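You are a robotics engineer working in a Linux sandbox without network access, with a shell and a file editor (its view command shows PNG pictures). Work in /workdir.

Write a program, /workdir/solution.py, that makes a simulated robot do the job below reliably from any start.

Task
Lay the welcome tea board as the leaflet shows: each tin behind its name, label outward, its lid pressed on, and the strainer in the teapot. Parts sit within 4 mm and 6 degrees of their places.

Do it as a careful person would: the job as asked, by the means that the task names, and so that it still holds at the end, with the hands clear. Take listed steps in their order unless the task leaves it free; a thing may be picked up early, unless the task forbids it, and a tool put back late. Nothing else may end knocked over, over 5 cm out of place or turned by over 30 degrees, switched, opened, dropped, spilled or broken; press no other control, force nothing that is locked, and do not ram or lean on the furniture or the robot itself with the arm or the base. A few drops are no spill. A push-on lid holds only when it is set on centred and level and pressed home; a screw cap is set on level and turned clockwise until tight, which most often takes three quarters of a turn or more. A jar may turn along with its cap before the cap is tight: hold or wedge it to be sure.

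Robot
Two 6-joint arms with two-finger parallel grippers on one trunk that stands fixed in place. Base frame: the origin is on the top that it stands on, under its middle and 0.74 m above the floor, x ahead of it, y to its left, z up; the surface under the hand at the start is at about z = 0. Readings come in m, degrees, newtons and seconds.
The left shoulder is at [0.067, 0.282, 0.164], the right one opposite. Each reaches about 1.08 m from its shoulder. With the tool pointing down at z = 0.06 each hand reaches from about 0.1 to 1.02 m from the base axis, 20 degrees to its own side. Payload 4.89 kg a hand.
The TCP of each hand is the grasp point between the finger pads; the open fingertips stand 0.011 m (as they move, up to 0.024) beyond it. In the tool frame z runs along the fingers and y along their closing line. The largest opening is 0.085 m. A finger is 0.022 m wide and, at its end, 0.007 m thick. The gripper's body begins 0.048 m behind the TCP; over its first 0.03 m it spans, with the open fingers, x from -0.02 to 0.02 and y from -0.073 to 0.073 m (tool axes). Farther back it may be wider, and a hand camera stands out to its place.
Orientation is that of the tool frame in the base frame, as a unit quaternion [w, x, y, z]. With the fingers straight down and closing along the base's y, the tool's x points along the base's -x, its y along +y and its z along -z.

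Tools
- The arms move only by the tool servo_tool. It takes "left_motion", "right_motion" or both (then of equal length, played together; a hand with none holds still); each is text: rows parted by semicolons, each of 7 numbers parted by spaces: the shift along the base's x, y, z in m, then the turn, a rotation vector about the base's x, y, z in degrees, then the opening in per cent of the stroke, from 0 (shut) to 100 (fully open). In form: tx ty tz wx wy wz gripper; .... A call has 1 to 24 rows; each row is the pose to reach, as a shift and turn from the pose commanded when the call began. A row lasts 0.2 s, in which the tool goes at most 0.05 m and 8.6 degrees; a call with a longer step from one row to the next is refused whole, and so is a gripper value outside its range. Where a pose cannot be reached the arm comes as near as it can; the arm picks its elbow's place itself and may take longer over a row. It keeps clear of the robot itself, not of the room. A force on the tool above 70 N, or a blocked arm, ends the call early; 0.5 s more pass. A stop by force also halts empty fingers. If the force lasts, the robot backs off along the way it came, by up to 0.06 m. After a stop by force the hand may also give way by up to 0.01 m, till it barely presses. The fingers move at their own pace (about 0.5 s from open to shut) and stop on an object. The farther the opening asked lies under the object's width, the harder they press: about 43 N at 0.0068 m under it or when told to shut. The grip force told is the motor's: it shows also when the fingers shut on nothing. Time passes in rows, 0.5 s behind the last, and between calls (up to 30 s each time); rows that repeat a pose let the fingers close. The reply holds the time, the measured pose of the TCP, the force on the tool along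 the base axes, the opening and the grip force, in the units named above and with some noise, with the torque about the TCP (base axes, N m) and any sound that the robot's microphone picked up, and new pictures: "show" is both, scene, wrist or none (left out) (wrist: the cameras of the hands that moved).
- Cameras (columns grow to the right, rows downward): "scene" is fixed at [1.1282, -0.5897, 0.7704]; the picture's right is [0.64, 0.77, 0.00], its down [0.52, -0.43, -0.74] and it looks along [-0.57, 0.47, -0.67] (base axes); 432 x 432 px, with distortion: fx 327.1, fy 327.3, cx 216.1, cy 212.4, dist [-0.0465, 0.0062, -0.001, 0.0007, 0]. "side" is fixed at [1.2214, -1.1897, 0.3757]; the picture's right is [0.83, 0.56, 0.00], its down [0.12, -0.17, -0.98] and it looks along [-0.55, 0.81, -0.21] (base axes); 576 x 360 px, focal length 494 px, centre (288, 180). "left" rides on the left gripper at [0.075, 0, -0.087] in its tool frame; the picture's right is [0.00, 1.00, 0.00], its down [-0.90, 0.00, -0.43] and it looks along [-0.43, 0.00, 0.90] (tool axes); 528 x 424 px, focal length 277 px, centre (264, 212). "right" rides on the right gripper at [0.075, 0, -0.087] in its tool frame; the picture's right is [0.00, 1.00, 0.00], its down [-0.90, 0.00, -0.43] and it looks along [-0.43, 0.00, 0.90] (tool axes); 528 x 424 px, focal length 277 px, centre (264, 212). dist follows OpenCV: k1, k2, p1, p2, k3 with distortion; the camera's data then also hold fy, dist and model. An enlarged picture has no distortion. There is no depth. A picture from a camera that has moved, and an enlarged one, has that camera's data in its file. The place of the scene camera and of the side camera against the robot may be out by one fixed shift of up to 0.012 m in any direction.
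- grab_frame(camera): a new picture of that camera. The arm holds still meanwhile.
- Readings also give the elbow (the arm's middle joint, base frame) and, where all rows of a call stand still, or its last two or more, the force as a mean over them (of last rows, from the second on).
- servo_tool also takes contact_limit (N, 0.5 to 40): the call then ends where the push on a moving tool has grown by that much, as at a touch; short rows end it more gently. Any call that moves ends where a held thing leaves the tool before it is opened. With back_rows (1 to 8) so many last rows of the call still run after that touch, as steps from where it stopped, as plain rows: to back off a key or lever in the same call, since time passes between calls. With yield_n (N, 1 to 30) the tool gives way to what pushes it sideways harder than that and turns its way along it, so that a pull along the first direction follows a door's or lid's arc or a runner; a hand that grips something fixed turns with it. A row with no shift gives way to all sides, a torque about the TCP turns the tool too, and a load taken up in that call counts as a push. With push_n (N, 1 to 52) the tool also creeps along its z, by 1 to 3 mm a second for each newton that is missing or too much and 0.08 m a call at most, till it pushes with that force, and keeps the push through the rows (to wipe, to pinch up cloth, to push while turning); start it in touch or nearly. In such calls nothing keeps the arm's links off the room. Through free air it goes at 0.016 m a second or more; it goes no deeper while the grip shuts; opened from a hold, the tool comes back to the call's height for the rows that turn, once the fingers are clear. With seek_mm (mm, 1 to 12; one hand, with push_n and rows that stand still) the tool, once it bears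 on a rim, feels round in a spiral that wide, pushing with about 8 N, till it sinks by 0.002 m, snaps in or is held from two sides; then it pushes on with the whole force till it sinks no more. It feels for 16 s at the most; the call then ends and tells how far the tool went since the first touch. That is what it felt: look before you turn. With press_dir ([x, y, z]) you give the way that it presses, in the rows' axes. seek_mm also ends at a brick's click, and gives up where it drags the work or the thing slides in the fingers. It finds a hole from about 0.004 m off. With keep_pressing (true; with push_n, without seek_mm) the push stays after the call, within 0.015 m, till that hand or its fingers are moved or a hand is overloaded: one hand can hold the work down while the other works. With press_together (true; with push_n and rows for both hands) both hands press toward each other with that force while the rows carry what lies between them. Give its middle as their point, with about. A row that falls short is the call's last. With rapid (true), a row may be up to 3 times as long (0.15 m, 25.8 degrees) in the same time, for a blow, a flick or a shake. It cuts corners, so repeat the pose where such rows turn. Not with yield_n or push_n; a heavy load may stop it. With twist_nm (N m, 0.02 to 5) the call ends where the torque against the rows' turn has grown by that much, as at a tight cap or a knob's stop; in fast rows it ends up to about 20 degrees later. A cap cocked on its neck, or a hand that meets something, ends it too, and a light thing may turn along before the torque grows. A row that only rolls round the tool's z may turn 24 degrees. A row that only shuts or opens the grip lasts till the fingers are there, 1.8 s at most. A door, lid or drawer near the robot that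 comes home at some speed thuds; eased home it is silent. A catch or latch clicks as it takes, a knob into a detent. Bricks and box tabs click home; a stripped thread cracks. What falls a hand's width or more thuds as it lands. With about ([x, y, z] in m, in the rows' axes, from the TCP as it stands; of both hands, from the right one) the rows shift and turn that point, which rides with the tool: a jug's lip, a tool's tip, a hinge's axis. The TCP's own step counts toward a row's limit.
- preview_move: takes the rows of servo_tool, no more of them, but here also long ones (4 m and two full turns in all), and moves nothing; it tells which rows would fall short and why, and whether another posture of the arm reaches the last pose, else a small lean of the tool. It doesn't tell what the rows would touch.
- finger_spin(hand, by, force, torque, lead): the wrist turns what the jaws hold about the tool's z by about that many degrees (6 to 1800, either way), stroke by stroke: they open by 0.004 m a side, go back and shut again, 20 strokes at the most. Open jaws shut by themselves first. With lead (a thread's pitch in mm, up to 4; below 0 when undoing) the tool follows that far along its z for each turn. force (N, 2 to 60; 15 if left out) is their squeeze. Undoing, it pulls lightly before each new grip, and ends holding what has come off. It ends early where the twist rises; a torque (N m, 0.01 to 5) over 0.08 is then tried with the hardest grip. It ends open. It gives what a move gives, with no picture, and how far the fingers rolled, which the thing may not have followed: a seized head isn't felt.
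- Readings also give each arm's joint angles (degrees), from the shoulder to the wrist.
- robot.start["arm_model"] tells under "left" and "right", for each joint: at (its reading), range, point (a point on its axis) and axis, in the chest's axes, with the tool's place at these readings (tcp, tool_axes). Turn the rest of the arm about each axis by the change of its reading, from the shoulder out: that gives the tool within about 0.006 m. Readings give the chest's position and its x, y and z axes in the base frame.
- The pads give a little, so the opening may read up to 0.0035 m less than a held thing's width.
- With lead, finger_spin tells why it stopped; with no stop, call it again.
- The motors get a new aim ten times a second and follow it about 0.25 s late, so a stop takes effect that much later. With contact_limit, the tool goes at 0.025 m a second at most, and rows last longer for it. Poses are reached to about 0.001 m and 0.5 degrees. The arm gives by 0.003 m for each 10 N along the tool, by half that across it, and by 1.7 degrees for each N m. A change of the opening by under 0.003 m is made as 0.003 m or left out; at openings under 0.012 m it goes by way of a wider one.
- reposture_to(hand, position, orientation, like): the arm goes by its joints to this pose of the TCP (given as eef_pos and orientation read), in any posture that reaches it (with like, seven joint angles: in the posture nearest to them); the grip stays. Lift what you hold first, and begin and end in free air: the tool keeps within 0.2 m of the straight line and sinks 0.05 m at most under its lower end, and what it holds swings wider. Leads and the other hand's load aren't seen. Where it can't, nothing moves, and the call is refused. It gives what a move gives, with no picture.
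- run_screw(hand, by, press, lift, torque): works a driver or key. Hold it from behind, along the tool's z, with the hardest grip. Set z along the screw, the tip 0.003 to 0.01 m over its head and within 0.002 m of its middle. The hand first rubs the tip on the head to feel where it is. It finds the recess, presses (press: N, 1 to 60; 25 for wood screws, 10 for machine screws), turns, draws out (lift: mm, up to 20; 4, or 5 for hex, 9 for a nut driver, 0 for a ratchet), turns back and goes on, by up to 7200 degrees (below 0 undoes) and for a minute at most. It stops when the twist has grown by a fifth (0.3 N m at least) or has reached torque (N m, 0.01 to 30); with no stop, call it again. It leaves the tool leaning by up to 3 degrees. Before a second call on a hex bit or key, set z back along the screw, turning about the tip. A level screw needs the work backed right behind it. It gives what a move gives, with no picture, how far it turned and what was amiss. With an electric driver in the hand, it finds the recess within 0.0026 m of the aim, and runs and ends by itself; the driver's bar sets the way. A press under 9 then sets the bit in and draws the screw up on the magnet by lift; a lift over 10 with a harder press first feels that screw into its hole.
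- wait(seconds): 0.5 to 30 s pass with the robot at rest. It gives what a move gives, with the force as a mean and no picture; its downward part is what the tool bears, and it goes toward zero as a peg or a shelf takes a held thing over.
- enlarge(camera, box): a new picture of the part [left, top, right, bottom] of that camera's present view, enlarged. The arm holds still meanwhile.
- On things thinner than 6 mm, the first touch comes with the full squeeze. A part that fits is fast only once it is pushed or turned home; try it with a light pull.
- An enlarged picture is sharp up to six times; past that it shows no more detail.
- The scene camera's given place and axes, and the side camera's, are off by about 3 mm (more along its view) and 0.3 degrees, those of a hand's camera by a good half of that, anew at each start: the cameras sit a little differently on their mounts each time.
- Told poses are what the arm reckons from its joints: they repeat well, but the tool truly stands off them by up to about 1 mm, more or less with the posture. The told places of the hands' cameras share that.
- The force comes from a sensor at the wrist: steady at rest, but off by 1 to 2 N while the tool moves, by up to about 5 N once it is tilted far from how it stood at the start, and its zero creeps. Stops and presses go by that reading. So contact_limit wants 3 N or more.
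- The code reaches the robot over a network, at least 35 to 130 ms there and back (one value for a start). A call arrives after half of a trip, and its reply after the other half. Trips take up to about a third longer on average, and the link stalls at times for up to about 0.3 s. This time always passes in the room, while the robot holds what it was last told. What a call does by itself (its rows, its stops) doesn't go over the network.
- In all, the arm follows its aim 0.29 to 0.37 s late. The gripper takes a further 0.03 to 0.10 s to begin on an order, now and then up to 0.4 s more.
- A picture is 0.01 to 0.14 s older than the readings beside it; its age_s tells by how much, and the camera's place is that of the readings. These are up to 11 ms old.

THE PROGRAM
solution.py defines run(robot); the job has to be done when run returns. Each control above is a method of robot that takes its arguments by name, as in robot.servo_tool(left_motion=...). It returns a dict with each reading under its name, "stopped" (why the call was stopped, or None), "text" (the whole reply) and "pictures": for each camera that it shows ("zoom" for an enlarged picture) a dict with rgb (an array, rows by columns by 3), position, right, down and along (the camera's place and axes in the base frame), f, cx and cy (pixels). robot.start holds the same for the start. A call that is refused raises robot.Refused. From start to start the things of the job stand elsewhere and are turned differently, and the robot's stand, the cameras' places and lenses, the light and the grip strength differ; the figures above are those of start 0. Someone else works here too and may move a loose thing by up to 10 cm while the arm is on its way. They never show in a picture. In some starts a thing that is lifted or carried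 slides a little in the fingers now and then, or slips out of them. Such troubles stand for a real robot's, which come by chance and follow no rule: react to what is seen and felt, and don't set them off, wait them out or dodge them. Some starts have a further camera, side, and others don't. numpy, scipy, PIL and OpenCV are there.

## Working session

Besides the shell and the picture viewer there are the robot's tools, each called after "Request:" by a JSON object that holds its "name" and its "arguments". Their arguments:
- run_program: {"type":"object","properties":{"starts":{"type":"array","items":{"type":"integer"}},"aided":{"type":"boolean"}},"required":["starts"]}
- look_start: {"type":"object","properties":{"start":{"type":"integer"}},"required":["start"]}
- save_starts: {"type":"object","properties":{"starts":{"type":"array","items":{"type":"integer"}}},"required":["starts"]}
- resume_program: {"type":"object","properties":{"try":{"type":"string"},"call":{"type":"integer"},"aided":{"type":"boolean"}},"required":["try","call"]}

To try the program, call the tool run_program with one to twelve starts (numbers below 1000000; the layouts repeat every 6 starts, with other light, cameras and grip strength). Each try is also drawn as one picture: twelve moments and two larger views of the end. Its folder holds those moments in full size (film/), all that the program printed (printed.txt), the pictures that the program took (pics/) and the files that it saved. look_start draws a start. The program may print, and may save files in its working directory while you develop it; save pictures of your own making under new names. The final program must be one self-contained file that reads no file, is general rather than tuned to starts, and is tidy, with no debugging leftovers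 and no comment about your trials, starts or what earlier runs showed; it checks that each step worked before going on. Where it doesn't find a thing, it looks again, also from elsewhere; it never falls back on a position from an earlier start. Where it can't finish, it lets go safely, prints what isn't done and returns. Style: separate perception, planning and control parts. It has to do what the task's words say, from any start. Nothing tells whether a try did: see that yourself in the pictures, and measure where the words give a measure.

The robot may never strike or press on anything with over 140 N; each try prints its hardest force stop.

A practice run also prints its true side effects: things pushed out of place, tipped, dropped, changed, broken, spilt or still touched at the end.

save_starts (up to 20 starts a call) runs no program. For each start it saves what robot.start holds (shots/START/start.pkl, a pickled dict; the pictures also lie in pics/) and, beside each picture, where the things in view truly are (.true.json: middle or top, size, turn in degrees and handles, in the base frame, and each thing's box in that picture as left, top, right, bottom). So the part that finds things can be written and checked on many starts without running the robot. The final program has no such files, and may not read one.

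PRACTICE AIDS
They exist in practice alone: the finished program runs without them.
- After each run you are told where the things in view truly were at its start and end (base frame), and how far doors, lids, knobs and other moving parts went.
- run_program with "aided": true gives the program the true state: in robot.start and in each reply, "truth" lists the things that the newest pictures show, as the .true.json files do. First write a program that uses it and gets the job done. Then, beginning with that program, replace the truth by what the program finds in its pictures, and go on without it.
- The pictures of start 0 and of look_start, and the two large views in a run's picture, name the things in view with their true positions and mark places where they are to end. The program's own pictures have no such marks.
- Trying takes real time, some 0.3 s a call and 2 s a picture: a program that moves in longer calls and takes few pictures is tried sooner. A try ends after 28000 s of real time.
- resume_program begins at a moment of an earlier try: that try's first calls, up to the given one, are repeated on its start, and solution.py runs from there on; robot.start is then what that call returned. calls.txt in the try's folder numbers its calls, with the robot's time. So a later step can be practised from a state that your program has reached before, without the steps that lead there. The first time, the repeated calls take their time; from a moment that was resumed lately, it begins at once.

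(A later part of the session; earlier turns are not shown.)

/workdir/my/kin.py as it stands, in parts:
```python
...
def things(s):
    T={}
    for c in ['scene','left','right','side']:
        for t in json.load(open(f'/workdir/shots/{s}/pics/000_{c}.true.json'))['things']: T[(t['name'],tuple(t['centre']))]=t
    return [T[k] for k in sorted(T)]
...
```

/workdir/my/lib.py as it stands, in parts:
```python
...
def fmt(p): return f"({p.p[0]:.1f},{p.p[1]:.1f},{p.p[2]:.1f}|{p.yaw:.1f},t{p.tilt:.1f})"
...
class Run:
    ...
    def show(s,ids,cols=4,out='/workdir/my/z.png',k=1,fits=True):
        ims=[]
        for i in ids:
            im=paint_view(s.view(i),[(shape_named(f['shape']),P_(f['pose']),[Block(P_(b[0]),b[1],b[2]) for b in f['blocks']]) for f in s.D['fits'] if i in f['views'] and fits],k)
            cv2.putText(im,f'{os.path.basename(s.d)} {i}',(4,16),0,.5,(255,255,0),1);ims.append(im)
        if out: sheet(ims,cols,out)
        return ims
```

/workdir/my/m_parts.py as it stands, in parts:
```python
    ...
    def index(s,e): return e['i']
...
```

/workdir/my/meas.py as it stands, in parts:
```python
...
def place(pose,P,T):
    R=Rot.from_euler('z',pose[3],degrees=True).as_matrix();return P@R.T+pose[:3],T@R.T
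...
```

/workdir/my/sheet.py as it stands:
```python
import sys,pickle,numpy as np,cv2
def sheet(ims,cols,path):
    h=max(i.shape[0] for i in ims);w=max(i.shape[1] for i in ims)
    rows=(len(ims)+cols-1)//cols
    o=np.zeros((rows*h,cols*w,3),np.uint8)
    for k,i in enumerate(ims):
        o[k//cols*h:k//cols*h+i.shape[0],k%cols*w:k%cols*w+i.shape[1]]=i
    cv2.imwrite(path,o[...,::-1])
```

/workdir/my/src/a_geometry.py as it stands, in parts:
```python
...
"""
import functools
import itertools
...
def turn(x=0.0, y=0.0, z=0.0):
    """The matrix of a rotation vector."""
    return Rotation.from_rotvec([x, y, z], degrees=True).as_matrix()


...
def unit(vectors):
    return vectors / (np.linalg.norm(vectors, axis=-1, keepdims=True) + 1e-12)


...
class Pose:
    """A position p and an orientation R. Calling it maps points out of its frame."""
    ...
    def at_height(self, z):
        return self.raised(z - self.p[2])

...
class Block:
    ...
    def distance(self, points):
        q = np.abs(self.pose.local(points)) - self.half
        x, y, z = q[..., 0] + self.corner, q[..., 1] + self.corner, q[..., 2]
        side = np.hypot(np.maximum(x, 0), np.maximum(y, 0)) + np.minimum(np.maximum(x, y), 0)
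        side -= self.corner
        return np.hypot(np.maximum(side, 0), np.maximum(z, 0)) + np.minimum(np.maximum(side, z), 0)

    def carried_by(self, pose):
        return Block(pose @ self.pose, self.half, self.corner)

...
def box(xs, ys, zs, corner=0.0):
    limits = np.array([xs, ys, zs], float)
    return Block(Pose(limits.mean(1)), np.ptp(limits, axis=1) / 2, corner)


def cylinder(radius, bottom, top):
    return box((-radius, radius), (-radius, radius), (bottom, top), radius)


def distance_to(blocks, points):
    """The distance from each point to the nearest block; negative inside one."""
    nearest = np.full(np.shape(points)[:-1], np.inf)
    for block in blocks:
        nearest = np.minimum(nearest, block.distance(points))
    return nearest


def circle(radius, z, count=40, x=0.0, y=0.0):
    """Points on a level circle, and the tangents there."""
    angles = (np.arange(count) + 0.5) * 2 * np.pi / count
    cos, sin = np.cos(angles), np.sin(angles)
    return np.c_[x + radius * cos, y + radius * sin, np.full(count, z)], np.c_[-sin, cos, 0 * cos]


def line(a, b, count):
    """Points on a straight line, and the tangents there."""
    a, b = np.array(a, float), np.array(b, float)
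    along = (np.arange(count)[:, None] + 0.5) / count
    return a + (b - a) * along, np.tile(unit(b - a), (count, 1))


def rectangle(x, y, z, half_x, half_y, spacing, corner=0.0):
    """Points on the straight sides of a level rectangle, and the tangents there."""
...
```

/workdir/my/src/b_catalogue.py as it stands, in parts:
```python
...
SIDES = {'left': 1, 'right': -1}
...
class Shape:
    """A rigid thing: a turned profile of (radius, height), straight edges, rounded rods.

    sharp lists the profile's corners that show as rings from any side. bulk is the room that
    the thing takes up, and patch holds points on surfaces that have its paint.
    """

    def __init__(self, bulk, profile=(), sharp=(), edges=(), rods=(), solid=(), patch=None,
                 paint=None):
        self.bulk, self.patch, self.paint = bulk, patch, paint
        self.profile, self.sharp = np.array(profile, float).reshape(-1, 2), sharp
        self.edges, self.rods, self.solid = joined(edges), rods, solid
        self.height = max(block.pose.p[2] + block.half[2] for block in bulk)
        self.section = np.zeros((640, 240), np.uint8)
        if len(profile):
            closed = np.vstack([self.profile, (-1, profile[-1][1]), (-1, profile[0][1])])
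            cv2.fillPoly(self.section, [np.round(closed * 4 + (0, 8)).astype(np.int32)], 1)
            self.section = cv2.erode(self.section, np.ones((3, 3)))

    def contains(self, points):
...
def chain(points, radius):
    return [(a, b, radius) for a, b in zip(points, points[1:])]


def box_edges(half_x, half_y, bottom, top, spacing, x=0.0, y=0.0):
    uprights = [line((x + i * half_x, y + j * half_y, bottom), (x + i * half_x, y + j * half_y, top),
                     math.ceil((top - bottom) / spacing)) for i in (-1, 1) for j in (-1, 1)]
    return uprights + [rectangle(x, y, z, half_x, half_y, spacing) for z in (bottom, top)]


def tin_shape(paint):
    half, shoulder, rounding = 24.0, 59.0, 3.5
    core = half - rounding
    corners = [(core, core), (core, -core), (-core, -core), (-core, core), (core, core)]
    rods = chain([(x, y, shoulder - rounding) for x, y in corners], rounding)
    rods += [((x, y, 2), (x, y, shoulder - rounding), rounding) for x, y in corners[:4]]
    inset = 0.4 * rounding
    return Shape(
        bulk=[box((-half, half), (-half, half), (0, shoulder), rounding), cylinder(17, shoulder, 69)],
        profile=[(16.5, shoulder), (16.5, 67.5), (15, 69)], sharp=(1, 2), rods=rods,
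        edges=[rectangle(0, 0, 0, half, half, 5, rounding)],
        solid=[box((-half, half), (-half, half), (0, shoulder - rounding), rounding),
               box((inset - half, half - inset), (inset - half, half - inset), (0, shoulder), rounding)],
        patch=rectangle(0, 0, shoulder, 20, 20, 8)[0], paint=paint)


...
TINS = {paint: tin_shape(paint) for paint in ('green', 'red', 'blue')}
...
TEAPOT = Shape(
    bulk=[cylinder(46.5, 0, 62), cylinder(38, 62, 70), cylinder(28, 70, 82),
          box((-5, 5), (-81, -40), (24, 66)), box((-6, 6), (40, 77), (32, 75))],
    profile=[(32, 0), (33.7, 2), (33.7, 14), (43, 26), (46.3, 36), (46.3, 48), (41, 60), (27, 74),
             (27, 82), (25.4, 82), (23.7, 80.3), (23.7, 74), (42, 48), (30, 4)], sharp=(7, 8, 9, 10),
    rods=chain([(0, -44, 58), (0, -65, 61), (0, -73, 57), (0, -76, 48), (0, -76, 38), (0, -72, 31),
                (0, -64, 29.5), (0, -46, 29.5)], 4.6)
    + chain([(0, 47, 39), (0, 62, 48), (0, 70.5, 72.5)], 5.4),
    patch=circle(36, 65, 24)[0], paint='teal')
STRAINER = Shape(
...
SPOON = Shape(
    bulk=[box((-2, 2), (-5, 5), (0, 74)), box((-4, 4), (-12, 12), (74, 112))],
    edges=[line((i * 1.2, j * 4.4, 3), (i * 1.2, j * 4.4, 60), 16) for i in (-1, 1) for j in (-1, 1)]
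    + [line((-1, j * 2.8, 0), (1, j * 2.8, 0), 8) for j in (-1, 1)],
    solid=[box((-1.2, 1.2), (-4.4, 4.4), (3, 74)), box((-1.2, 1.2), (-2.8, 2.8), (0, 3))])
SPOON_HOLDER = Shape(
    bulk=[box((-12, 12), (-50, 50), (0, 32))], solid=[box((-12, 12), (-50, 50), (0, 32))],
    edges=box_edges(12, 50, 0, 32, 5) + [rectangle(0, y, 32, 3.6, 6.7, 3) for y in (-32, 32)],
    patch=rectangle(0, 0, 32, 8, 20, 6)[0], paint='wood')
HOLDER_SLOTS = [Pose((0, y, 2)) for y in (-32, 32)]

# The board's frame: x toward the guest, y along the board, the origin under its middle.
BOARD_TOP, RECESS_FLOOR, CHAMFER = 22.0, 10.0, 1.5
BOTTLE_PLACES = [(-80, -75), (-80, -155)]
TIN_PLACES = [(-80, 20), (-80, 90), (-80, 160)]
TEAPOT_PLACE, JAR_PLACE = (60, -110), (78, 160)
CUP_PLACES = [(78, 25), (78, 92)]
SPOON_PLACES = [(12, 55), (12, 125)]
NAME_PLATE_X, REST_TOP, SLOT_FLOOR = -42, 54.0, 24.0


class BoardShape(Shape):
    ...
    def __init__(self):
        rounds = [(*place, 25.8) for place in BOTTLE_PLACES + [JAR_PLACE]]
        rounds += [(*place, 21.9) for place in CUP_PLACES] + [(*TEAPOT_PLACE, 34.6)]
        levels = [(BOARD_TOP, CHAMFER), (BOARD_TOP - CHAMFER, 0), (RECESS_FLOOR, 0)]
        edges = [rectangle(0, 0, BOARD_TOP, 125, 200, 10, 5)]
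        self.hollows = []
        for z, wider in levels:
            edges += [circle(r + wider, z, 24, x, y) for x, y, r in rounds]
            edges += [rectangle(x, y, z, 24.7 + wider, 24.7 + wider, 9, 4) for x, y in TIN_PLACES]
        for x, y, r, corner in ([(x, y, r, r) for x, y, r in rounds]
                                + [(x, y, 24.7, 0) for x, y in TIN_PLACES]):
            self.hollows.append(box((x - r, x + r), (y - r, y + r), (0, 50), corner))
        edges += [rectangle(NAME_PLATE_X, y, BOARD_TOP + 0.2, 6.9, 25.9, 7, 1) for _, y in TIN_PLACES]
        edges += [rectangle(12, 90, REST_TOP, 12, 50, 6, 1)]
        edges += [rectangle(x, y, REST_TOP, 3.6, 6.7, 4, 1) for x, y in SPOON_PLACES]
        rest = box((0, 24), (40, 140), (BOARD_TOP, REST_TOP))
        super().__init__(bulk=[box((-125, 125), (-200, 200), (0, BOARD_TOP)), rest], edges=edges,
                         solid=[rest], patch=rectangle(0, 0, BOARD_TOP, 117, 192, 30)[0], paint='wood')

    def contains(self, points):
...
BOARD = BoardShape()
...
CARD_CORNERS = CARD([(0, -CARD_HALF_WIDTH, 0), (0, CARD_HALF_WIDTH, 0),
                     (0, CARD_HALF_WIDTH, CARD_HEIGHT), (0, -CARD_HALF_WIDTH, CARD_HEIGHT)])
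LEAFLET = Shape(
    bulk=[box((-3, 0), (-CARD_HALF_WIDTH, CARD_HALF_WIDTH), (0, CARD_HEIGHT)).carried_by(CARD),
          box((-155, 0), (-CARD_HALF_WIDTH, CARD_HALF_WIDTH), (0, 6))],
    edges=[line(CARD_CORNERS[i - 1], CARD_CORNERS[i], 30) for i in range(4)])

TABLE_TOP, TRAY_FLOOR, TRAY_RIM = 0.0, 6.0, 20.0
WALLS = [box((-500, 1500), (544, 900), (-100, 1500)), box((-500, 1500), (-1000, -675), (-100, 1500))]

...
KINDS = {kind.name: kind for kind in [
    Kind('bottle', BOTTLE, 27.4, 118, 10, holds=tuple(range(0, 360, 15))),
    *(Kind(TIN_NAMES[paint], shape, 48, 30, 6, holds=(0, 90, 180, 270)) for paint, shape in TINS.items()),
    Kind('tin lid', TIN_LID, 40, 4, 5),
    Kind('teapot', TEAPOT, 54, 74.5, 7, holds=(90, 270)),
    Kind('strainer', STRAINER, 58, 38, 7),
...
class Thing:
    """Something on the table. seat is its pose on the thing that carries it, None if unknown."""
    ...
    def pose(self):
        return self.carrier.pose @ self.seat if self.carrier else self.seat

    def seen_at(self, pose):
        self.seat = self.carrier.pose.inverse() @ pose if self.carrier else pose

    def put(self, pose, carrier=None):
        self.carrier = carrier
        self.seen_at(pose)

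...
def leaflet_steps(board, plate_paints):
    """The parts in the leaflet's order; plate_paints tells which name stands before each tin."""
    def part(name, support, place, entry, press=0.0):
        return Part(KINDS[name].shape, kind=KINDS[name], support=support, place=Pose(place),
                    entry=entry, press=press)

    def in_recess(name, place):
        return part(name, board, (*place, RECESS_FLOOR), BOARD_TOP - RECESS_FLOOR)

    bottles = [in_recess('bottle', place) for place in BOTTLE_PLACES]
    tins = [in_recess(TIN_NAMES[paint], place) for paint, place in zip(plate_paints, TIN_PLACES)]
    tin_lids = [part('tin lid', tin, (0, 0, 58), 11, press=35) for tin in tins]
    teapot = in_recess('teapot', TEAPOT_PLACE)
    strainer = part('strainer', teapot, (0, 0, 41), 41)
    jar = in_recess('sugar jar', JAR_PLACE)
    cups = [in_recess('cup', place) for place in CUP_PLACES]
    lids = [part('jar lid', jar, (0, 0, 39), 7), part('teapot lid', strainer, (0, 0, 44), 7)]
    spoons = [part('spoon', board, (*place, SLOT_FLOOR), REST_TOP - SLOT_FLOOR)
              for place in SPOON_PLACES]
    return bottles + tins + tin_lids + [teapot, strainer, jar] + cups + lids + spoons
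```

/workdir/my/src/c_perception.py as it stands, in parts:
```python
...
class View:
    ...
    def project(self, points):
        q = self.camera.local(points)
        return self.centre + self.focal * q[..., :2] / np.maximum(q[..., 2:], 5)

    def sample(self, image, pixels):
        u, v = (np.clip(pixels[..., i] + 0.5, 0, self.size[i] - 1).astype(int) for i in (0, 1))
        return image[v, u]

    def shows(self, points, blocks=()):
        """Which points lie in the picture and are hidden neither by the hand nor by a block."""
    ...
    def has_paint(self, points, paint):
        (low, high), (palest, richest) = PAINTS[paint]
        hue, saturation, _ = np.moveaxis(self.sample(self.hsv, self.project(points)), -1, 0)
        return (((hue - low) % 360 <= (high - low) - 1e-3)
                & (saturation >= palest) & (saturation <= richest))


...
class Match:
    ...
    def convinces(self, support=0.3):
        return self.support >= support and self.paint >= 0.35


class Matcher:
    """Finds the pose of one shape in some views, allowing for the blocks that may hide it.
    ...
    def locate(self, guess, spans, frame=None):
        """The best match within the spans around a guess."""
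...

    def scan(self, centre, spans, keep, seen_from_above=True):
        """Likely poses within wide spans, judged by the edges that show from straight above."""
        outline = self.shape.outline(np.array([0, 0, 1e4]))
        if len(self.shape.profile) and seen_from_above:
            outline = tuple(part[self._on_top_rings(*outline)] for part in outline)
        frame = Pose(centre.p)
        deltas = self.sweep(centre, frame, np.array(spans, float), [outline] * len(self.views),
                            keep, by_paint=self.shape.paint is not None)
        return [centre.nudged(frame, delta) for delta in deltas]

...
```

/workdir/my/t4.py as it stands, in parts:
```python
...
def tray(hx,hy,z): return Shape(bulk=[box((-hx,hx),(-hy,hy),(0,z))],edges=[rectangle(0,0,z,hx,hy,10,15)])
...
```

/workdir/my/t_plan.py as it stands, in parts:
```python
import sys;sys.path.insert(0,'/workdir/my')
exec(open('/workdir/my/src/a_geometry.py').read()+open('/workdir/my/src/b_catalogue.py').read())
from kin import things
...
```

View /workdir/start0/pics/000_scene.png

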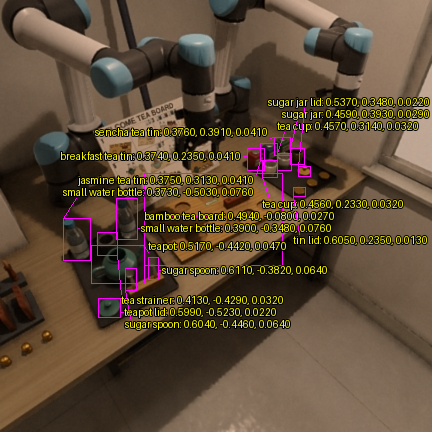

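```bash
cd /workdir/my; python3 -c "
from lib import *
r=Run('011');print(r.ids)
r.show(r.ids,4,fits=False)
"; ls ../runs/002_start0/pics ../runs/003_start0/pics | head -60; cat ../runs/011_start13/dbg.txt | head -30; python3 -c "
from kin import *
for s in range(6):
    print('--',s, '; '.join(f\"{t['name'].replace(' tea','')} {t['centre'][0]*1e3:.0f},{t['centre'][1]*1e3:.0f},{t['yaw']:.0f}\" for t in things(s)))
"
```

```text
[2, 9, 11, 13, 16, 18, 20, 22, 26, 28, 31, 33]
../runs/002_start0/pics:
000_left.json
000_left.png
000_right.json
000_right.png
000_scene.json
000_scene.png
000_side.json
000_side.png
001_right.json
001_right.png
001_scene.json
001_scene.png
002_zoom.json
002_zoom.png
003_zoom.json
003_zoom.png
004_zoom.json
004_zoom.png
005_zoom.json
005_zoom.png
006_zoom.json
006_zoom.png
007_zoom.json
007_zoom.png
008_zoom.json
008_zoom.png
009_zoom.json
009_zoom.png

../runs/003_start0/pics:
000_left.json
000_left.png
000_right.json
000_right.png
000_scene.json
000_scene.png
000_side.json
000_side.png
003_right.json
003_right.png
004_zoom.json
004_zoom.png
005_zoom.json
005_zoom.png
006_zoom.json
006_zoom.png
007_zoom.json
007_zoom.png
010_right.json
010_right.png
011_zoom.json
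011_zoom.png
013_right.json
013_right.png
014_zoom.json
014_zoom.png
017_left.json
017_left.png
018_zoom.json
2   fit LEAFLET (279.4,-120.6,0.0|0.4,t0.0) d -0.6 -2.1 0.0 0.0 -0.0 0.4 s0.70 p1.00
2   fit LEAFLET (278.6,-6.1,0.0|0.4,t0.0) d -1.4 1.3 0.0 0.0 -0.0 0.4 s0.43 p1.00
2   fit LEAFLET (279.5,-149.8,0.0|0.3,t0.0) d -0.5 2.1 0.0 0.0 -0.0 0.3 s0.43 p1.00
2   fit LEAFLET (198.6,-34.9,-0.0|1.2,t0.0) d 1.7 -1.5 -0.0 -0.0 -0.0 -0.7 s0.35 p1.00
2 push_leaflet 
5    feel {'contact_limit': 6} z 129.8 F [0.4 1.  0.2] gap 0.0
6    feel {'contact_limit': 15} z 130.3 F [-0.2 -0.5  0.5] gap 0.0
9   fit LEAFLET (275.3,2.6,-0.0|2.0,t0.0) d 2.2 -1.1 -0.0 0.0 0.0 -0.8 s0.73 p1.00
9   fit LEAFLET (271.5,114.2,-0.0|2.0,t0.0) d 1.8 -0.7 -0.0 0.0 0.0 -0.8 s0.54 p1.00
9   fit LEAFLET (279.2,-111.6,-0.0|2.0,t0.0) d -0.8 -0.5 -0.0 -0.0 0.0 0.1 s0.41 p1.00
9   fit LEAFLET (197.8,-23.0,-0.0|2.2,t0.0) d 0.8 -0.8 -0.0 -0.0 -0.0 -0.5 s0.39 p1.00
33 RAISE no room to look from there
33 Traceback (most recent call last):
  File "solution.py", line 1232, in run
    try: _run(robot)
         ~~~~^^^^^^^
  File "solution.py", line 1174, in run
    arm.move(viewing_pose(side, c + offset, c, 0, job.fixed()))
             ~~~~~~~~~~~~^^^^^^^^^^^^^^^^^^^^^^^^^^^^^^^^^^^^^
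  File "solution.py", line 932, in viewing_pose
    raise Trouble('no room to look from there')
<run_path>.Trouble: no room to look from there

33 END cpu 2
-- 0 bamboo board 494,-80,85; breakfast tin 374,235,89; jasmine tin 375,313,89; sencha tin 376,391,89; small water bottle 373,-503,84; small water bottle 390,-348,84; sugar jar 459,393,89; sugar jar lid 537,348,89; sugar spoon 604,-446,84; sugar spoon 611,-382,84; tea cup 456,233,89; tea cup 457,314,89; tea strainer 413,-429,84; teapot 517,-442,84; teapot lid 599,-523,84; tin lid 605,235,179
-- 1 bamboo board 424,-77,91; breakfast tin 376,234,83; jasmine tin 385,312,83; sencha tin 395,389,83; small water bottle 369,-512,82; small water bottle 391,-358,82; sugar jar 476,382,83; sugar jar lid 550,330,83; sugar spoon 602,-464,82; sugar spoon 611,-400,82; tea cup 457,223,83; tea cup 467,304,83; tea strainer 412,-440,82; teapot 515,-457,82; teapot lid 594,-540,82; tin lid 606,211,173
-- 2 bamboo board 466,-71,94; breakfast tin 396,223,85; jasmine tin 402,301,85; sencha tin 409,379,85; small water bottle 396,-374,93; small water bottle 404,-530,93; sugar jar 491,375,85; sugar jar lid 566,326,85; sugar spoon 620,-373,93; sugar spoon 623,-437,93; tea cup 478,216,85; tea cup 484,296,85; tea strainer 432,-450,93; teapot 537,-447,93; teapot lid 631,-514,93; tin lid 626,208,175
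-- 3 bamboo board 491,-87,93; breakfast tin 416,197,92; jasmine tin 414,275,92; sencha tin 411,353,92; small water bottle 376,-374,92; small water bottle 382,-530,92; sugar jar 493,358,92; sugar jar lid 573,318,92; sugar spoon 599,-377,92; sugar spoon 602,-441,92; tea cup 496,279,92; tea cup 498,198,92; tea strainer 411,-451,92; teapot 516,-449,92; teapot lid 608,-517,92; tin lid 647,208,-178
-- 4 bamboo board 495,-74,84; breakfast tin 400,211,100; jasmine tin 387,288,100; sencha tin 374,365,100; small water bottle 406,-498,90; small water bottle 406,-342,90; sugar jar 454,381,100; sugar jar lid 540,352,100; sugar spoon 629,-418,90; sugar spoon 630,-354,90; tea cup 468,303,100; tea cup 481,224,100; tea strainer 438,-420,90; teapot 543,-423,90; teapot lid 633,-495,90; tin lid 627,253,-170
-- 5 bamboo board 486,-80,92; breakfast tin 406,211,90; jasmine tin 406,289,90; sencha tin 406,367,90; small water bottle 407,-506,86; small water bottle 417,-351,86; sugar jar 488,370,90; sugar jar lid 567,327,90; sugar spoon 635,-440,86; sugar spoon 640,-376,86; tea cup 488,210,90; tea cup 488,291,90; tea strainer 444,-431,86; teapot 549,-440,86; teapot lid 634,-517,86; tin lid 637,215,-180
```

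View /workdir/my/z.png

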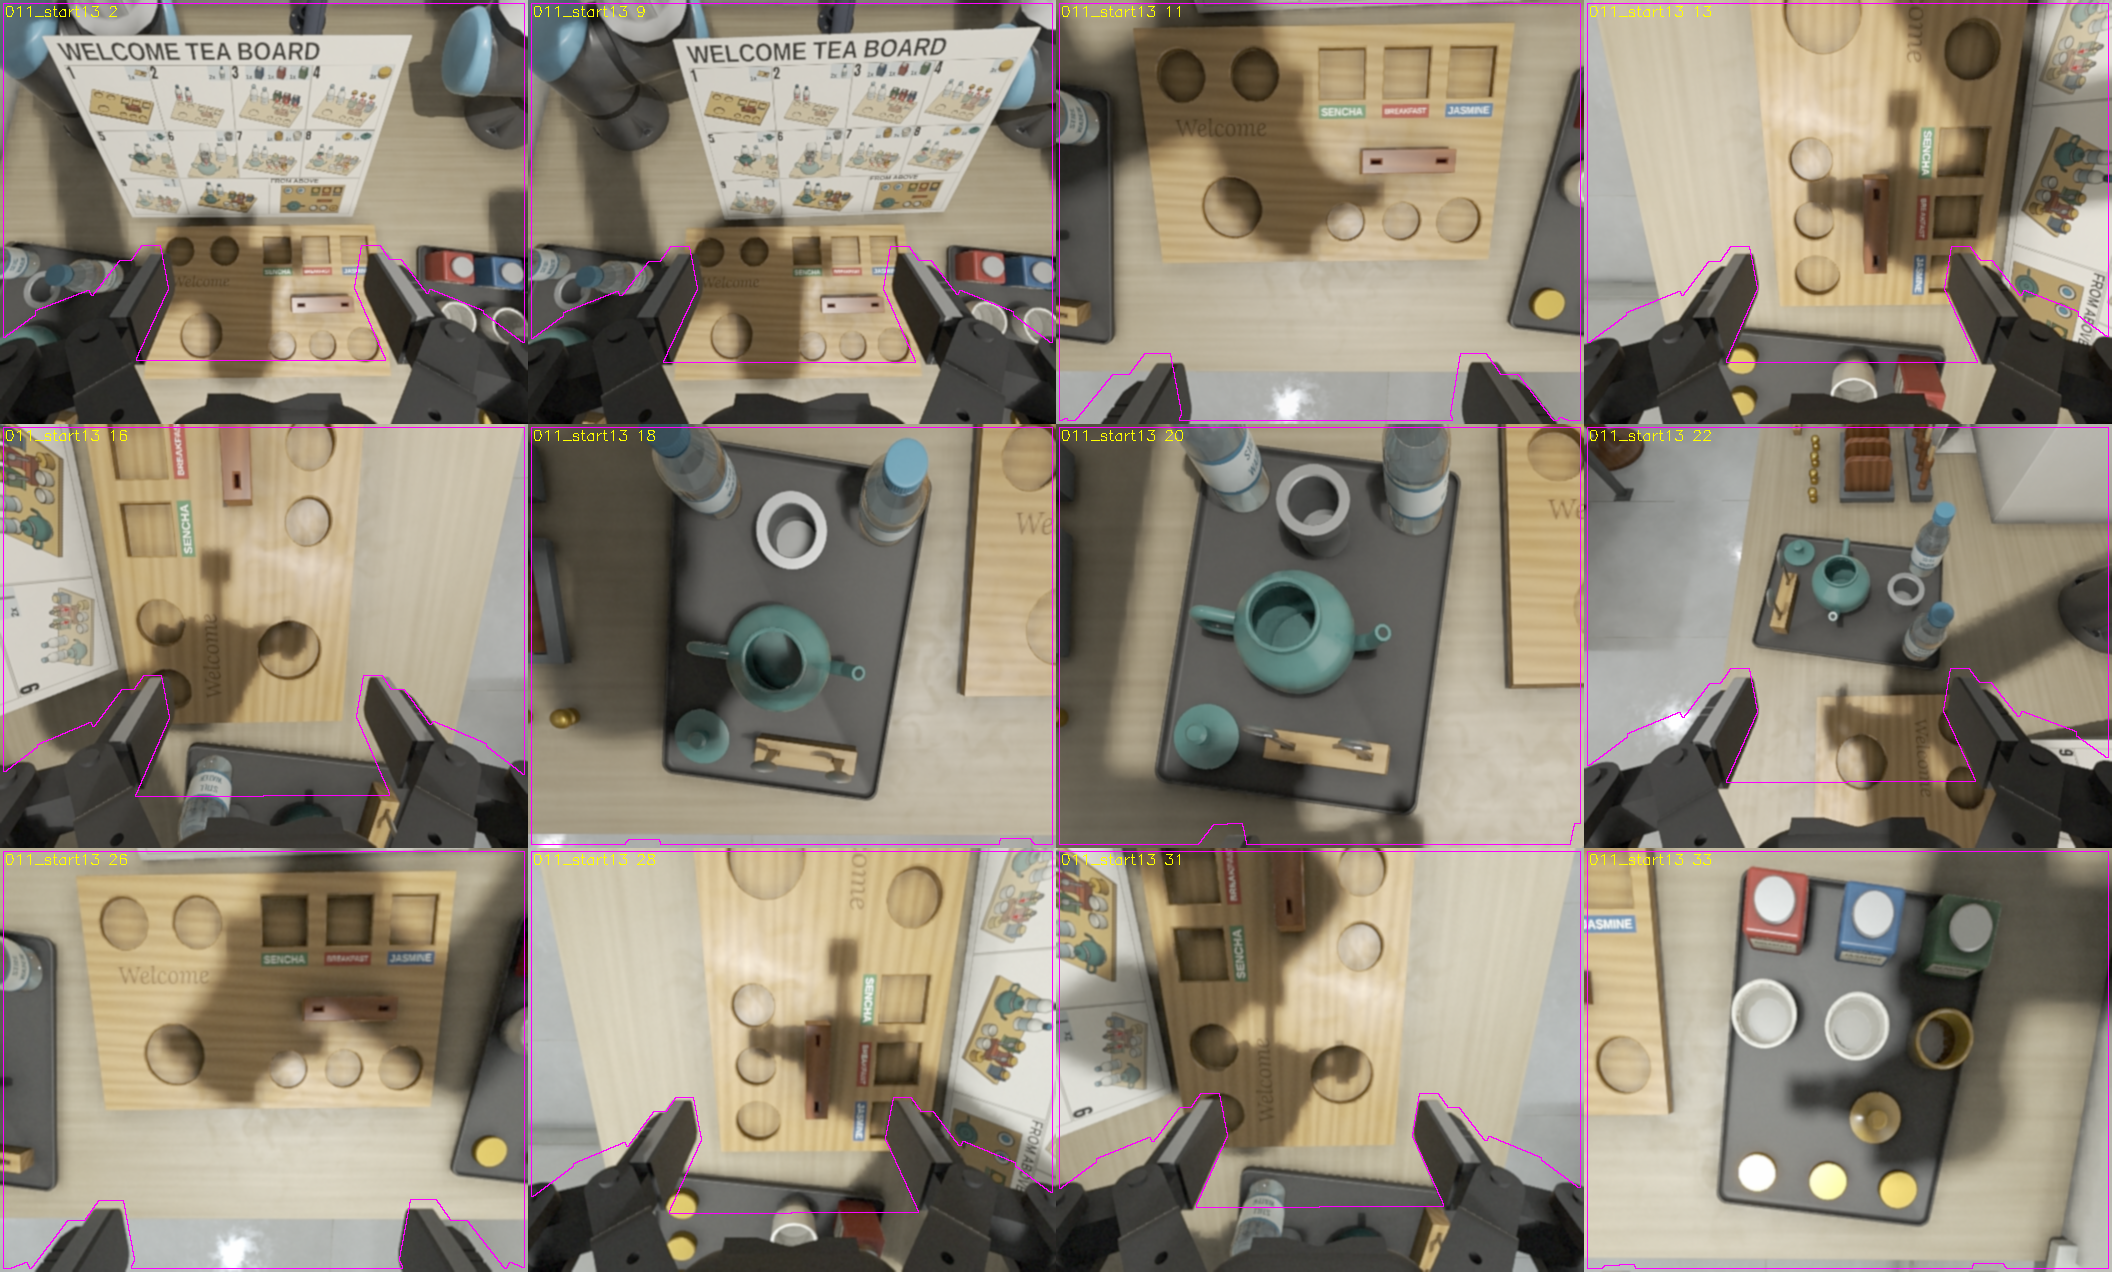

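```bash
cd /workdir/my; python3 -c "
import cv2,glob
from sheet import sheet
fs=sorted(glob.glob('../runs/003_start0/pics/00[3-7]_*.png'));print(fs)
sheet([cv2.imread(f)[...,::-1] for f in fs[1:]],2,'z.png')
"; cat sheet.py
```

```text
['../runs/003_start0/pics/003_right.png', '../runs/003_start0/pics/004_zoom.png', '../runs/003_start0/pics/005_zoom.png', '../runs/003_start0/pics/006_zoom.png', '../runs/003_start0/pics/007_zoom.png']
import sys,pickle,numpy as np,cv2
def sheet(ims,cols,path):
    h=max(i.shape[0] for i in ims);w=max(i.shape[1] for i in ims)
    rows=(len(ims)+cols-1)//cols
    o=np.zeros((rows*h,cols*w,3),np.uint8)
    for k,i in enumerate(ims):
        o[k//cols*h:k//cols*h+i.shape[0],k%cols*w:k%cols*w+i.shape[1]]=i
    cv2.imwrite(path,o[...,::-1])
```

View /workdir/my/z.png

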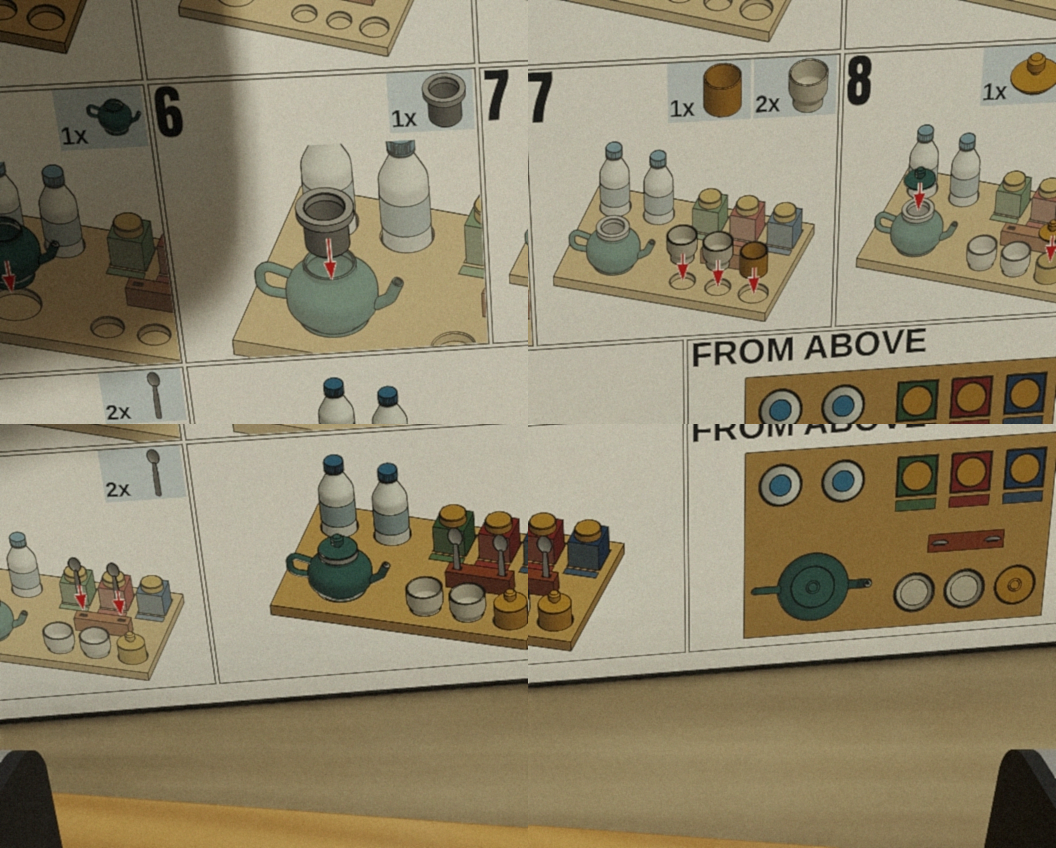

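```bash
cd /workdir/my; cp -r src src_v0; python3 - <<'EOF'
import re
p='src/b_catalogue.py';s=open(p).read()
s=s.replace('''    sharp lists the profile's corners that show as rings from any side. bulk is the room that
    the thing takes up, and patch holds points on surfaces that have its paint.
    """

    def __init__(self, bulk, profile=(), sharp=(), edges=(), rods=(), solid=(), patch=None,
                 paint=None):
        self.bulk, self.patch, self.paint = bulk, patch, paint
''','''    sharp lists the profile's corners that show as rings from any side. bulk is the room that
    the thing takes up, and patch holds points on surfaces that have its paint. The outline
    repeats after a turn by period; that is 0 for a round thing.
    """

    def __init__(self, bulk, profile=(), sharp=(), edges=(), rods=(), solid=(), patch=None,
                 paint=None, period=0):
        self.bulk, self.patch, self.paint, self.period = bulk, patch, paint, period
''')
s=s.replace("patch=rectangle(0, 0, shoulder, 20, 20, 8)[0], paint=paint)","patch=rectangle(0, 0, shoulder, 20, 20, 8)[0], paint=paint, period=90)")
s=s.replace('''    profile=[(32, 0), (33.7, 2), (33.7, 14), (43, 26), (46.3, 36), (46.3, 48), (41, 60), (27, 74),
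             (27, 82), (25.4, 82), (23.7, 80.3), (23.7, 74), (42, 48), (30, 4)], sharp=(7, 8, 9, 10),''','''    profile=[(32, 0), (33.7, 2), (33.7, 14), (43, 26), (47, 32.5), (46.5, 51), (42.5, 60.5),
             (27, 74.5), (27, 82), (23.7, 81.8), (23.7, 74), (42, 48), (30, 4)], sharp=(7, 8, 9),''')
s=s.replace("chain([(0, 47, 39), (0, 62, 48), (0, 70.5, 72.5)], 5.4),\n    patch=circle(36, 65, 24)[0], paint='teal')","chain([(0, 47, 39), (0, 63, 48), (0, 71.5, 72.5)], 5.4),\n    patch=circle(36, 67, 24)[0], paint='teal', period=360)")
s=s.replace("bulk=[cylinder(46.5, 0, 62), cylinder(38, 62, 70), cylinder(28, 70, 82),","bulk=[cylinder(47, 0, 62), cylinder(39, 62, 70), cylinder(28, 70, 82),")
s=s.replace('''box((-1.2, 1.2), (-2.8, 2.8), (0, 3))])''','''box((-1.2, 1.2), (-2.8, 2.8), (0, 3))],
    period=180)''')
a=s.index("SPOON_HOLDER = Shape(");b=s.index("# The board's frame")
s=s[:a]+'''SPOON_HOLDER = Shape(
    bulk=[box((-12, 12), (-50, 50), (0, 31.5))], solid=[box((-12, 12), (-50, 50), (0, 31.5))],
    edges=box_edges(12, 50, 0, 31.5, 5) + [rectangle(0, y, 31.5, 3.4, 6.7, 3) for y in (-32, 32)],
    patch=rectangle(0, 0, 31.5, 8, 20, 6)[0], paint='wood', period=180)
HOLDER_SLOTS = [Pose((0, y, 2)) for y in (-32, 32)]
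TIN_LABEL = np.array([(24, y, z) for y in range(-16, 17, 4) for z in range(18, 43, 4)], float)

TABLE_TOP, TRAY_FLOOR, TRAY_RIM = 0.0, 6.0, 13.0
TRAY_AREA = box((-156, 156), (-116, 116), (-500, 500), 12)
TRAY = Shape(
    bulk=[box((s * 149, s * 156), (-116, 116), (0, TRAY_RIM)) for s in (-1, 1)]
    + [box((-156, 156), (s * 109, s * 116), (0, TRAY_RIM)) for s in (-1, 1)],
    edges=[rectangle(0, 0, 12, 156, 116, 8, 14)], period=180)

'''+s[b:]
s=s.replace("solid=[rest], patch=rectangle(0, 0, BOARD_TOP, 117, 192, 30)[0], paint='wood')","solid=[rest], patch=rectangle(0, 0, BOARD_TOP, 117, 192, 30)[0],\n                         paint='wood', period=360)")
s=s.replace("TABLE_TOP, TRAY_FLOOR, TRAY_RIM = 0.0, 6.0, 20.0\nWALLS","WALLS")
s=s.replace("bottles + tins + tin_lids + [teapot, strainer, jar] + cups + lids + spoons","bottles + tins + tin_lids + [teapot, strainer] + cups + [jar] + lids + spoons")
s=s.replace("""    edges=[line(CARD_CORNERS[i - 1], CARD_CORNERS[i], 30) for i in range(4)])""","""    edges=[line(CARD_CORNERS[i - 1], CARD_CORNERS[i], 30) for i in range(4)], period=360)""")
open(p,'w').write(s)

p='src/c_perception.py';s=open(p).read()
s=s.replace('''        hue, saturation, _ = np.moveaxis(self.sample(self.hsv, self.project(points)), -1, 0)
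        return (((hue - low) % 360 <= (high - low) - 1e-3)
                & (saturation >= palest) & (saturation <= richest))
''','''        hue, saturation, value = np.moveaxis(self.sample(self.hsv, self.project(points)), -1, 0)
        glare = (value > 0.97) & (paint == 'gold')
        return glare | (((hue - low) % 360 <= high - low)
                        & (saturation >= palest) & (saturation <= richest))
''')
s=s.replace('''    def scan(self, centre, spans, keep, seen_from_above=True):
        """Likely poses within wide spans, judged by the edges that show from straight above."""
        outline = self.shape.outline(np.array([0, 0, 1e4]))
        if len(self.shape.profile) and seen_from_above:''','''    def scan(self, centre, spans, keep):
        """Likely poses within wide spans, judged by the edges that show from straight above."""
        outline = self.shape.outline(np.array([0, 0, 1e4]))
        if len(self.shape.profile):''')
s+='''

def plate_paints(views, board):
    """The paint of the name plate before each tin's place, which is the paint of its tin."""
    def share(place, paint):
        points = board(rectangle(NAME_PLATE_X, place[1], BOARD_TOP, 5.4, 24, 3)[0])
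        return sum((view.has_paint(points, paint) & view.shows(points)).mean() for view in views)

    return max(itertools.permutations(TINS), key=lambda paints: sum(map(share, TIN_PLACES, paints)))


def facing_label(views, shape, pose, blocks):
    """A tin's pose turned so that its x points out of the label; None if no view shows that."""
    faces = [pose @ Pose(R=turn(z=yaw)) for yaw in (0, 90, 180, 270)]
    bare = np.zeros(4)
    for i, face in enumerate(faces):
        points, votes = face(TIN_LABEL), []
        for view in views:
            if unit(view.camera.p - points.mean(0)) @ face.R[:, 0] > 0.2:
                votes += list(~view.has_paint(points, shape.paint)[view.shows(points, blocks)])
        bare[i] = np.mean(votes) if len(votes) > 20 else 0
    second, first = np.sort(bare)[-2:]
    return faces[bare.argmax()] if first > 0.55 and first > second + 0.25 else None


class Scene:
    """What is known of the things on the table."""

    def __init__(self):
        self.board, self.leaflet, self.holder = Thing(BOARD), Thing(LEAFLET), Thing(SPOON_HOLDER)
        self.trays = {side: Thing(TRAY) for side in SIDES}
        self.parts = []

    def blocks(self, *but):
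        things = [self.board, self.leaflet, self.holder, *self.trays.values(), *self.parts]
        return [block for thing in things if thing not in but for block in thing.blocks()]

    def fixed(self):
        """What stands high enough to meet an arm's links."""
        return WALLS + self.leaflet.blocks()

    def level(self, point):
        """The height of the surface that a thing would stand on at a point."""
        spot = np.array([point[0], point[1], BOARD_TOP / 2])
        if self.board.seat and self.board.blocks()[0].distance(spot) < 0:
            return BOARD_TOP
        areas = [TRAY_AREA.carried_by(tray.pose) for tray in self.trays.values() if tray.seat]
        return TRAY_FLOOR if distance_to(areas, spot) < 0 else TABLE_TOP

    def matcher(self, thing, views):
        near = [block for block in self.blocks(thing) if thing.seat is None
                or block.distance(thing.pose.p) < 300]
        return Matcher(thing.shape, views, near)

    def find_fixture(self, thing, views, centre, spans, support):
        """Look for a large thing that stands on the table."""
        matcher = self.matcher(thing, views)
        best = max((matcher.locate(guess, (6, 6, 0, 0, 0, 2))
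                    for guess in matcher.scan(centre, spans, 4)), key=lambda match: match.support)
        if best.convinces(support):
            thing.put(best.pose)
        return best.convinces(support)

    def confirm(self, thing, views, spans, support=0.3):
        """Look for a thing close to where it is believed to be."""
        spans = np.array(spans) * (1, 1, 1, 1, 1, thing.shape.period > 0)
        match = self.matcher(thing, views).locate(thing.pose, spans)
        if match.convinces(support):
            thing.seen_at(match.pose)
        return match.convinces(support)

    def sightings(self, shape, count, views, centre, reach):
        """The likeliest upright poses of a shape around a point."""
        matcher = Matcher(shape, views, self.blocks())
        turns_in_scan = shape.period / 2 * (len(shape.profile) == 0)
        guesses = matcher.scan(Pose((*centre[:2], TRAY_FLOOR)),
                               (reach, reach, 0, 0, 0, turns_in_scan), count + 2)
        spans = (5, 5, 0, 0, 0, 4 if turns_in_scan else shape.period / 2)
        return [matcher.locate(guess.at_height(self.level(guess.p)), spans) for guess in guesses]

    def find_standing(self, things, views, centre, reach):
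        """Give each thing the best sighting of its shape that no other thing has taken."""
        shapes = collections.Counter(thing.shape for thing in things)
        found = [(shape, match) for shape, count in shapes.items()
                 for match in self.sightings(shape, count, views, centre, reach)]
        for shape, match in sorted(found, key=lambda pair: -pair[1].support):
            thing = next((t for t in things if t.shape is shape and t.seat is None), None)
            core = match.pose(shape.bulk[0].pose.p)
            if thing and match.convinces() and distance_to(self.blocks(), core) > 5:
                thing.put(match.pose)
'''
open(p,'w').write(s)
p='src/a_geometry.py';s=open(p).read()
s=s.replace("import functools","import collections\nimport functools")
open(p,'w').write(s)
EOF
cat > t5.py <<'EOF'
from lib import *
r=Run('011');mr=Pose((-1.83,.99,-1.74),turn(.05,-.03,0));ml=Pose((.46,.75,-1.97),turn(.04,-.05,-.02))
S=Scene();t=time.time()
print(S.find_fixture(S.board,[r.view(11,mr)],Pose((470,-50,0)),(130,200,0,0,0,30),.42),fmt(S.board.pose))
pp=plate_paints([r.view(11,mr)],S.board.pose);print(pp)
S.parts=leaflet_steps(S.board,pp)
_s=Scene.sightings
def sg(self,shape,*a):
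    t=time.time();o=_s(self,shape,*a);print('  ',[k.name for k in KINDS.values() if k.shape is shape],'%.1f'%(time.time()-t),[(fmt(m.pose),round(m.support,2),round(m.paint,2)) for m in o if m.support>.2]);return o
Scene.sightings=sg
for side,V,c in (('right',[r.view(i,mr) for i in (18,20)],(490,-450,0)),('left',[r.view(33,ml)],(490,295,0))):
    print(S.find_fixture(S.trays[side],V,Pose(c),(100,100,0,0,0,30),.3),fmt(S.trays[side].pose),time.time()-t)
    S.find_standing([x for x in S.parts+[S.holder] if x.seat is None and x.shape is not SPOON],V,np.array(c),220)
    print(time.time()-t)
for p in S.parts:
    print(p.kind.name,p.seat and fmt(p.pose))
    if p.shape in TINS.values() and p.seat: f=facing_label(V,p.shape,p.pose,S.blocks(p));print('  label',f and fmt(f))
EOF
python3 t5.py
```

```text
True (425.7,-76.1,0.0|0.8,t0.0)
('green', 'red', 'blue')
True (496.7,-451.1,-0.0|-8.1,t0.0) 1.269026756286621
   ['bottle'] 0.2 [('(392.3,-356.6,6.0|0.0,t0.0)', 0.68, 1.0), ('(370.1,-511.7,6.0|0.0,t0.0)', 0.66, 1.0), ('(406.3,-356.0,6.0|-0.0,t0.0)', 0.21, 0.58), ('(381.3,-354.6,6.0|-0.0,t0.0)', 0.29, 0.5)]
   ['sencha tin'] 0.4 []
   ['breakfast tin'] 0.3 []
   ['jasmine tin'] 0.4 [('(339.2,-530.9,6.0|25.7,t0.0)', 0.28, 0.36), ('(373.1,-512.3,6.0|28.6,t0.0)', 0.21, 0.12), ('(344.0,-535.9,6.0|44.0,t0.0)', 0.28, 0.14)]
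   ['tin lid'] 0.3 []
   ['teapot'] 0.6 [('(517.4,-453.2,6.0|-8.2,t0.0)', 0.62, 0.96)]
   ['strainer'] 1.4 [('(413.4,-438.3,6.0|-0.0,t0.0)', 0.72, 1.0), ('(417.2,-446.6,6.0|-0.0,t0.0)', 0.27, 1.0), ('(413.4,-438.3,6.0|-0.0,t0.0)', 0.72, 1.0)]
   ['cup'] 1.1 [('(516.8,-456.9,6.0|0.0,t0.0)', 0.33, 0.6), ('(357.7,-522.4,6.0|0.0,t0.0)', 0.4, 0.92), ('(411.1,-442.6,6.0|0.0,t0.0)', 0.33, 1.0), ('(508.0,-460.4,6.0|-0.0,t0.0)', 0.32, 0.55)]
   ['sugar jar'] 0.4 []
   ['jar lid'] 0.4 [('(352.0,-236.0,22.0|0.0,t0.0)', 0.2, 1.0), ('(352.0,-236.0,22.0|0.0,t0.0)', 0.2, 1.0)]
   ['teapot lid'] 0.4 [('(596.1,-539.2,6.0|-0.0,t0.0)', 0.58, 1.0), ('(519.7,-463.0,6.0|-0.0,t0.0)', 0.21, 0.93)]
   [] 0.4 [('(611.4,-431.2,6.0|-8.1,t0.0)', 0.57, 0.93), ('(614.8,-406.7,6.0|-8.0,t0.0)', 0.39, 0.9)]
7.54536771774292
True (498.5,297.2,-0.0|-7.0,t0.0) 8.11383581161499
   ['sencha tin'] 0.3 [('(394.9,387.7,6.0|-9.6,t0.0)', 0.53, 0.6)]
   ['breakfast tin'] 0.3 [('(375.6,232.9,6.0|-7.3,t0.0)', 0.63, 0.75), ('(374.9,232.5,6.0|-5.9,t0.0)', 0.58, 0.9)]
   ['jasmine tin'] 0.3 [('(385.1,310.2,6.0|-7.5,t0.0)', 0.61, 1.0), ('(387.1,309.4,6.0|-8.6,t0.0)', 0.47, 0.9)]
   ['tin lid'] 0.2 [('(605.0,208.9,6.0|-0.0,t0.0)', 0.72, 1.0), ('(614.2,281.9,6.0|0.0,t0.0)', 0.71, 1.0), ('(623.5,355.3,6.0|0.0,t0.0)', 0.68, 1.0), ('(550.9,333.9,6.0|0.0,t0.0)', 0.27, 0.88), ('(477.4,386.1,6.0|-0.0,t0.0)', 0.39, 0.44)]
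   ['cup'] 0.8 [('(467.1,302.2,6.0|-0.0,t0.0)', 0.76, 1.0), ('(457.2,222.0,6.0|0.0,t0.0)', 0.75, 1.0), ('(457.2,222.0,6.0|0.0,t0.0)', 0.75, 1.0), ('(467.1,302.2,6.0|0.0,t0.0)', 0.76, 1.0)]
   ['sugar jar'] 0.2 [('(476.9,380.9,6.0|-0.0,t0.0)', 0.74, 0.75), ('(499.5,98.9,22.0|-0.0,t0.0)', 0.44, 0.55), ('(547.7,322.5,6.0|-0.0,t0.0)', 0.35, 0.55)]
   ['jar lid'] 0.2 [('(549.6,328.3,6.0|-0.0,t0.0)', 0.61, 0.75), ('(476.1,389.5,6.0|-0.0,t0.0)', 0.39, 0.65), ('(621.8,363.2,6.0|0.0,t0.0)', 0.24, 0.55)]
10.347058773040771
bottle (392.3,-356.6,6.0|0.0,t0.0)
bottle (370.1,-511.7,6.0|0.0,t0.0)
sencha tin (394.9,387.7,6.0|-9.6,t0.0)
  label (394.9,387.7,6.0|-9.6,t0.0)
breakfast tin (375.6,232.9,6.0|-7.3,t0.0)
  label (375.6,232.9,6.0|-7.3,t0.0)
jasmine tin (385.1,310.2,6.0|-7.5,t0.0)
  label (385.1,310.2,6.0|-7.5,t0.0)
tin lid (605.0,208.9,6.0|-0.0,t0.0)
tin lid (614.2,281.9,6.0|0.0,t0.0)
tin lid (623.5,355.3,6.0|0.0,t0.0)
teapot (517.4,-453.2,6.0|-8.2,t0.0)
strainer (413.4,-438.3,6.0|-0.0,t0.0)
cup (467.1,302.2,6.0|-0.0,t0.0)
cup (457.2,222.0,6.0|0.0,t0.0)
sugar jar (476.9,380.9,6.0|-0.0,t0.0)
jar lid (549.6,328.3,6.0|-0.0,t0.0)
teapot lid (596.1,-539.2,6.0|-0.0,t0.0)
spoon None
spoon None
```

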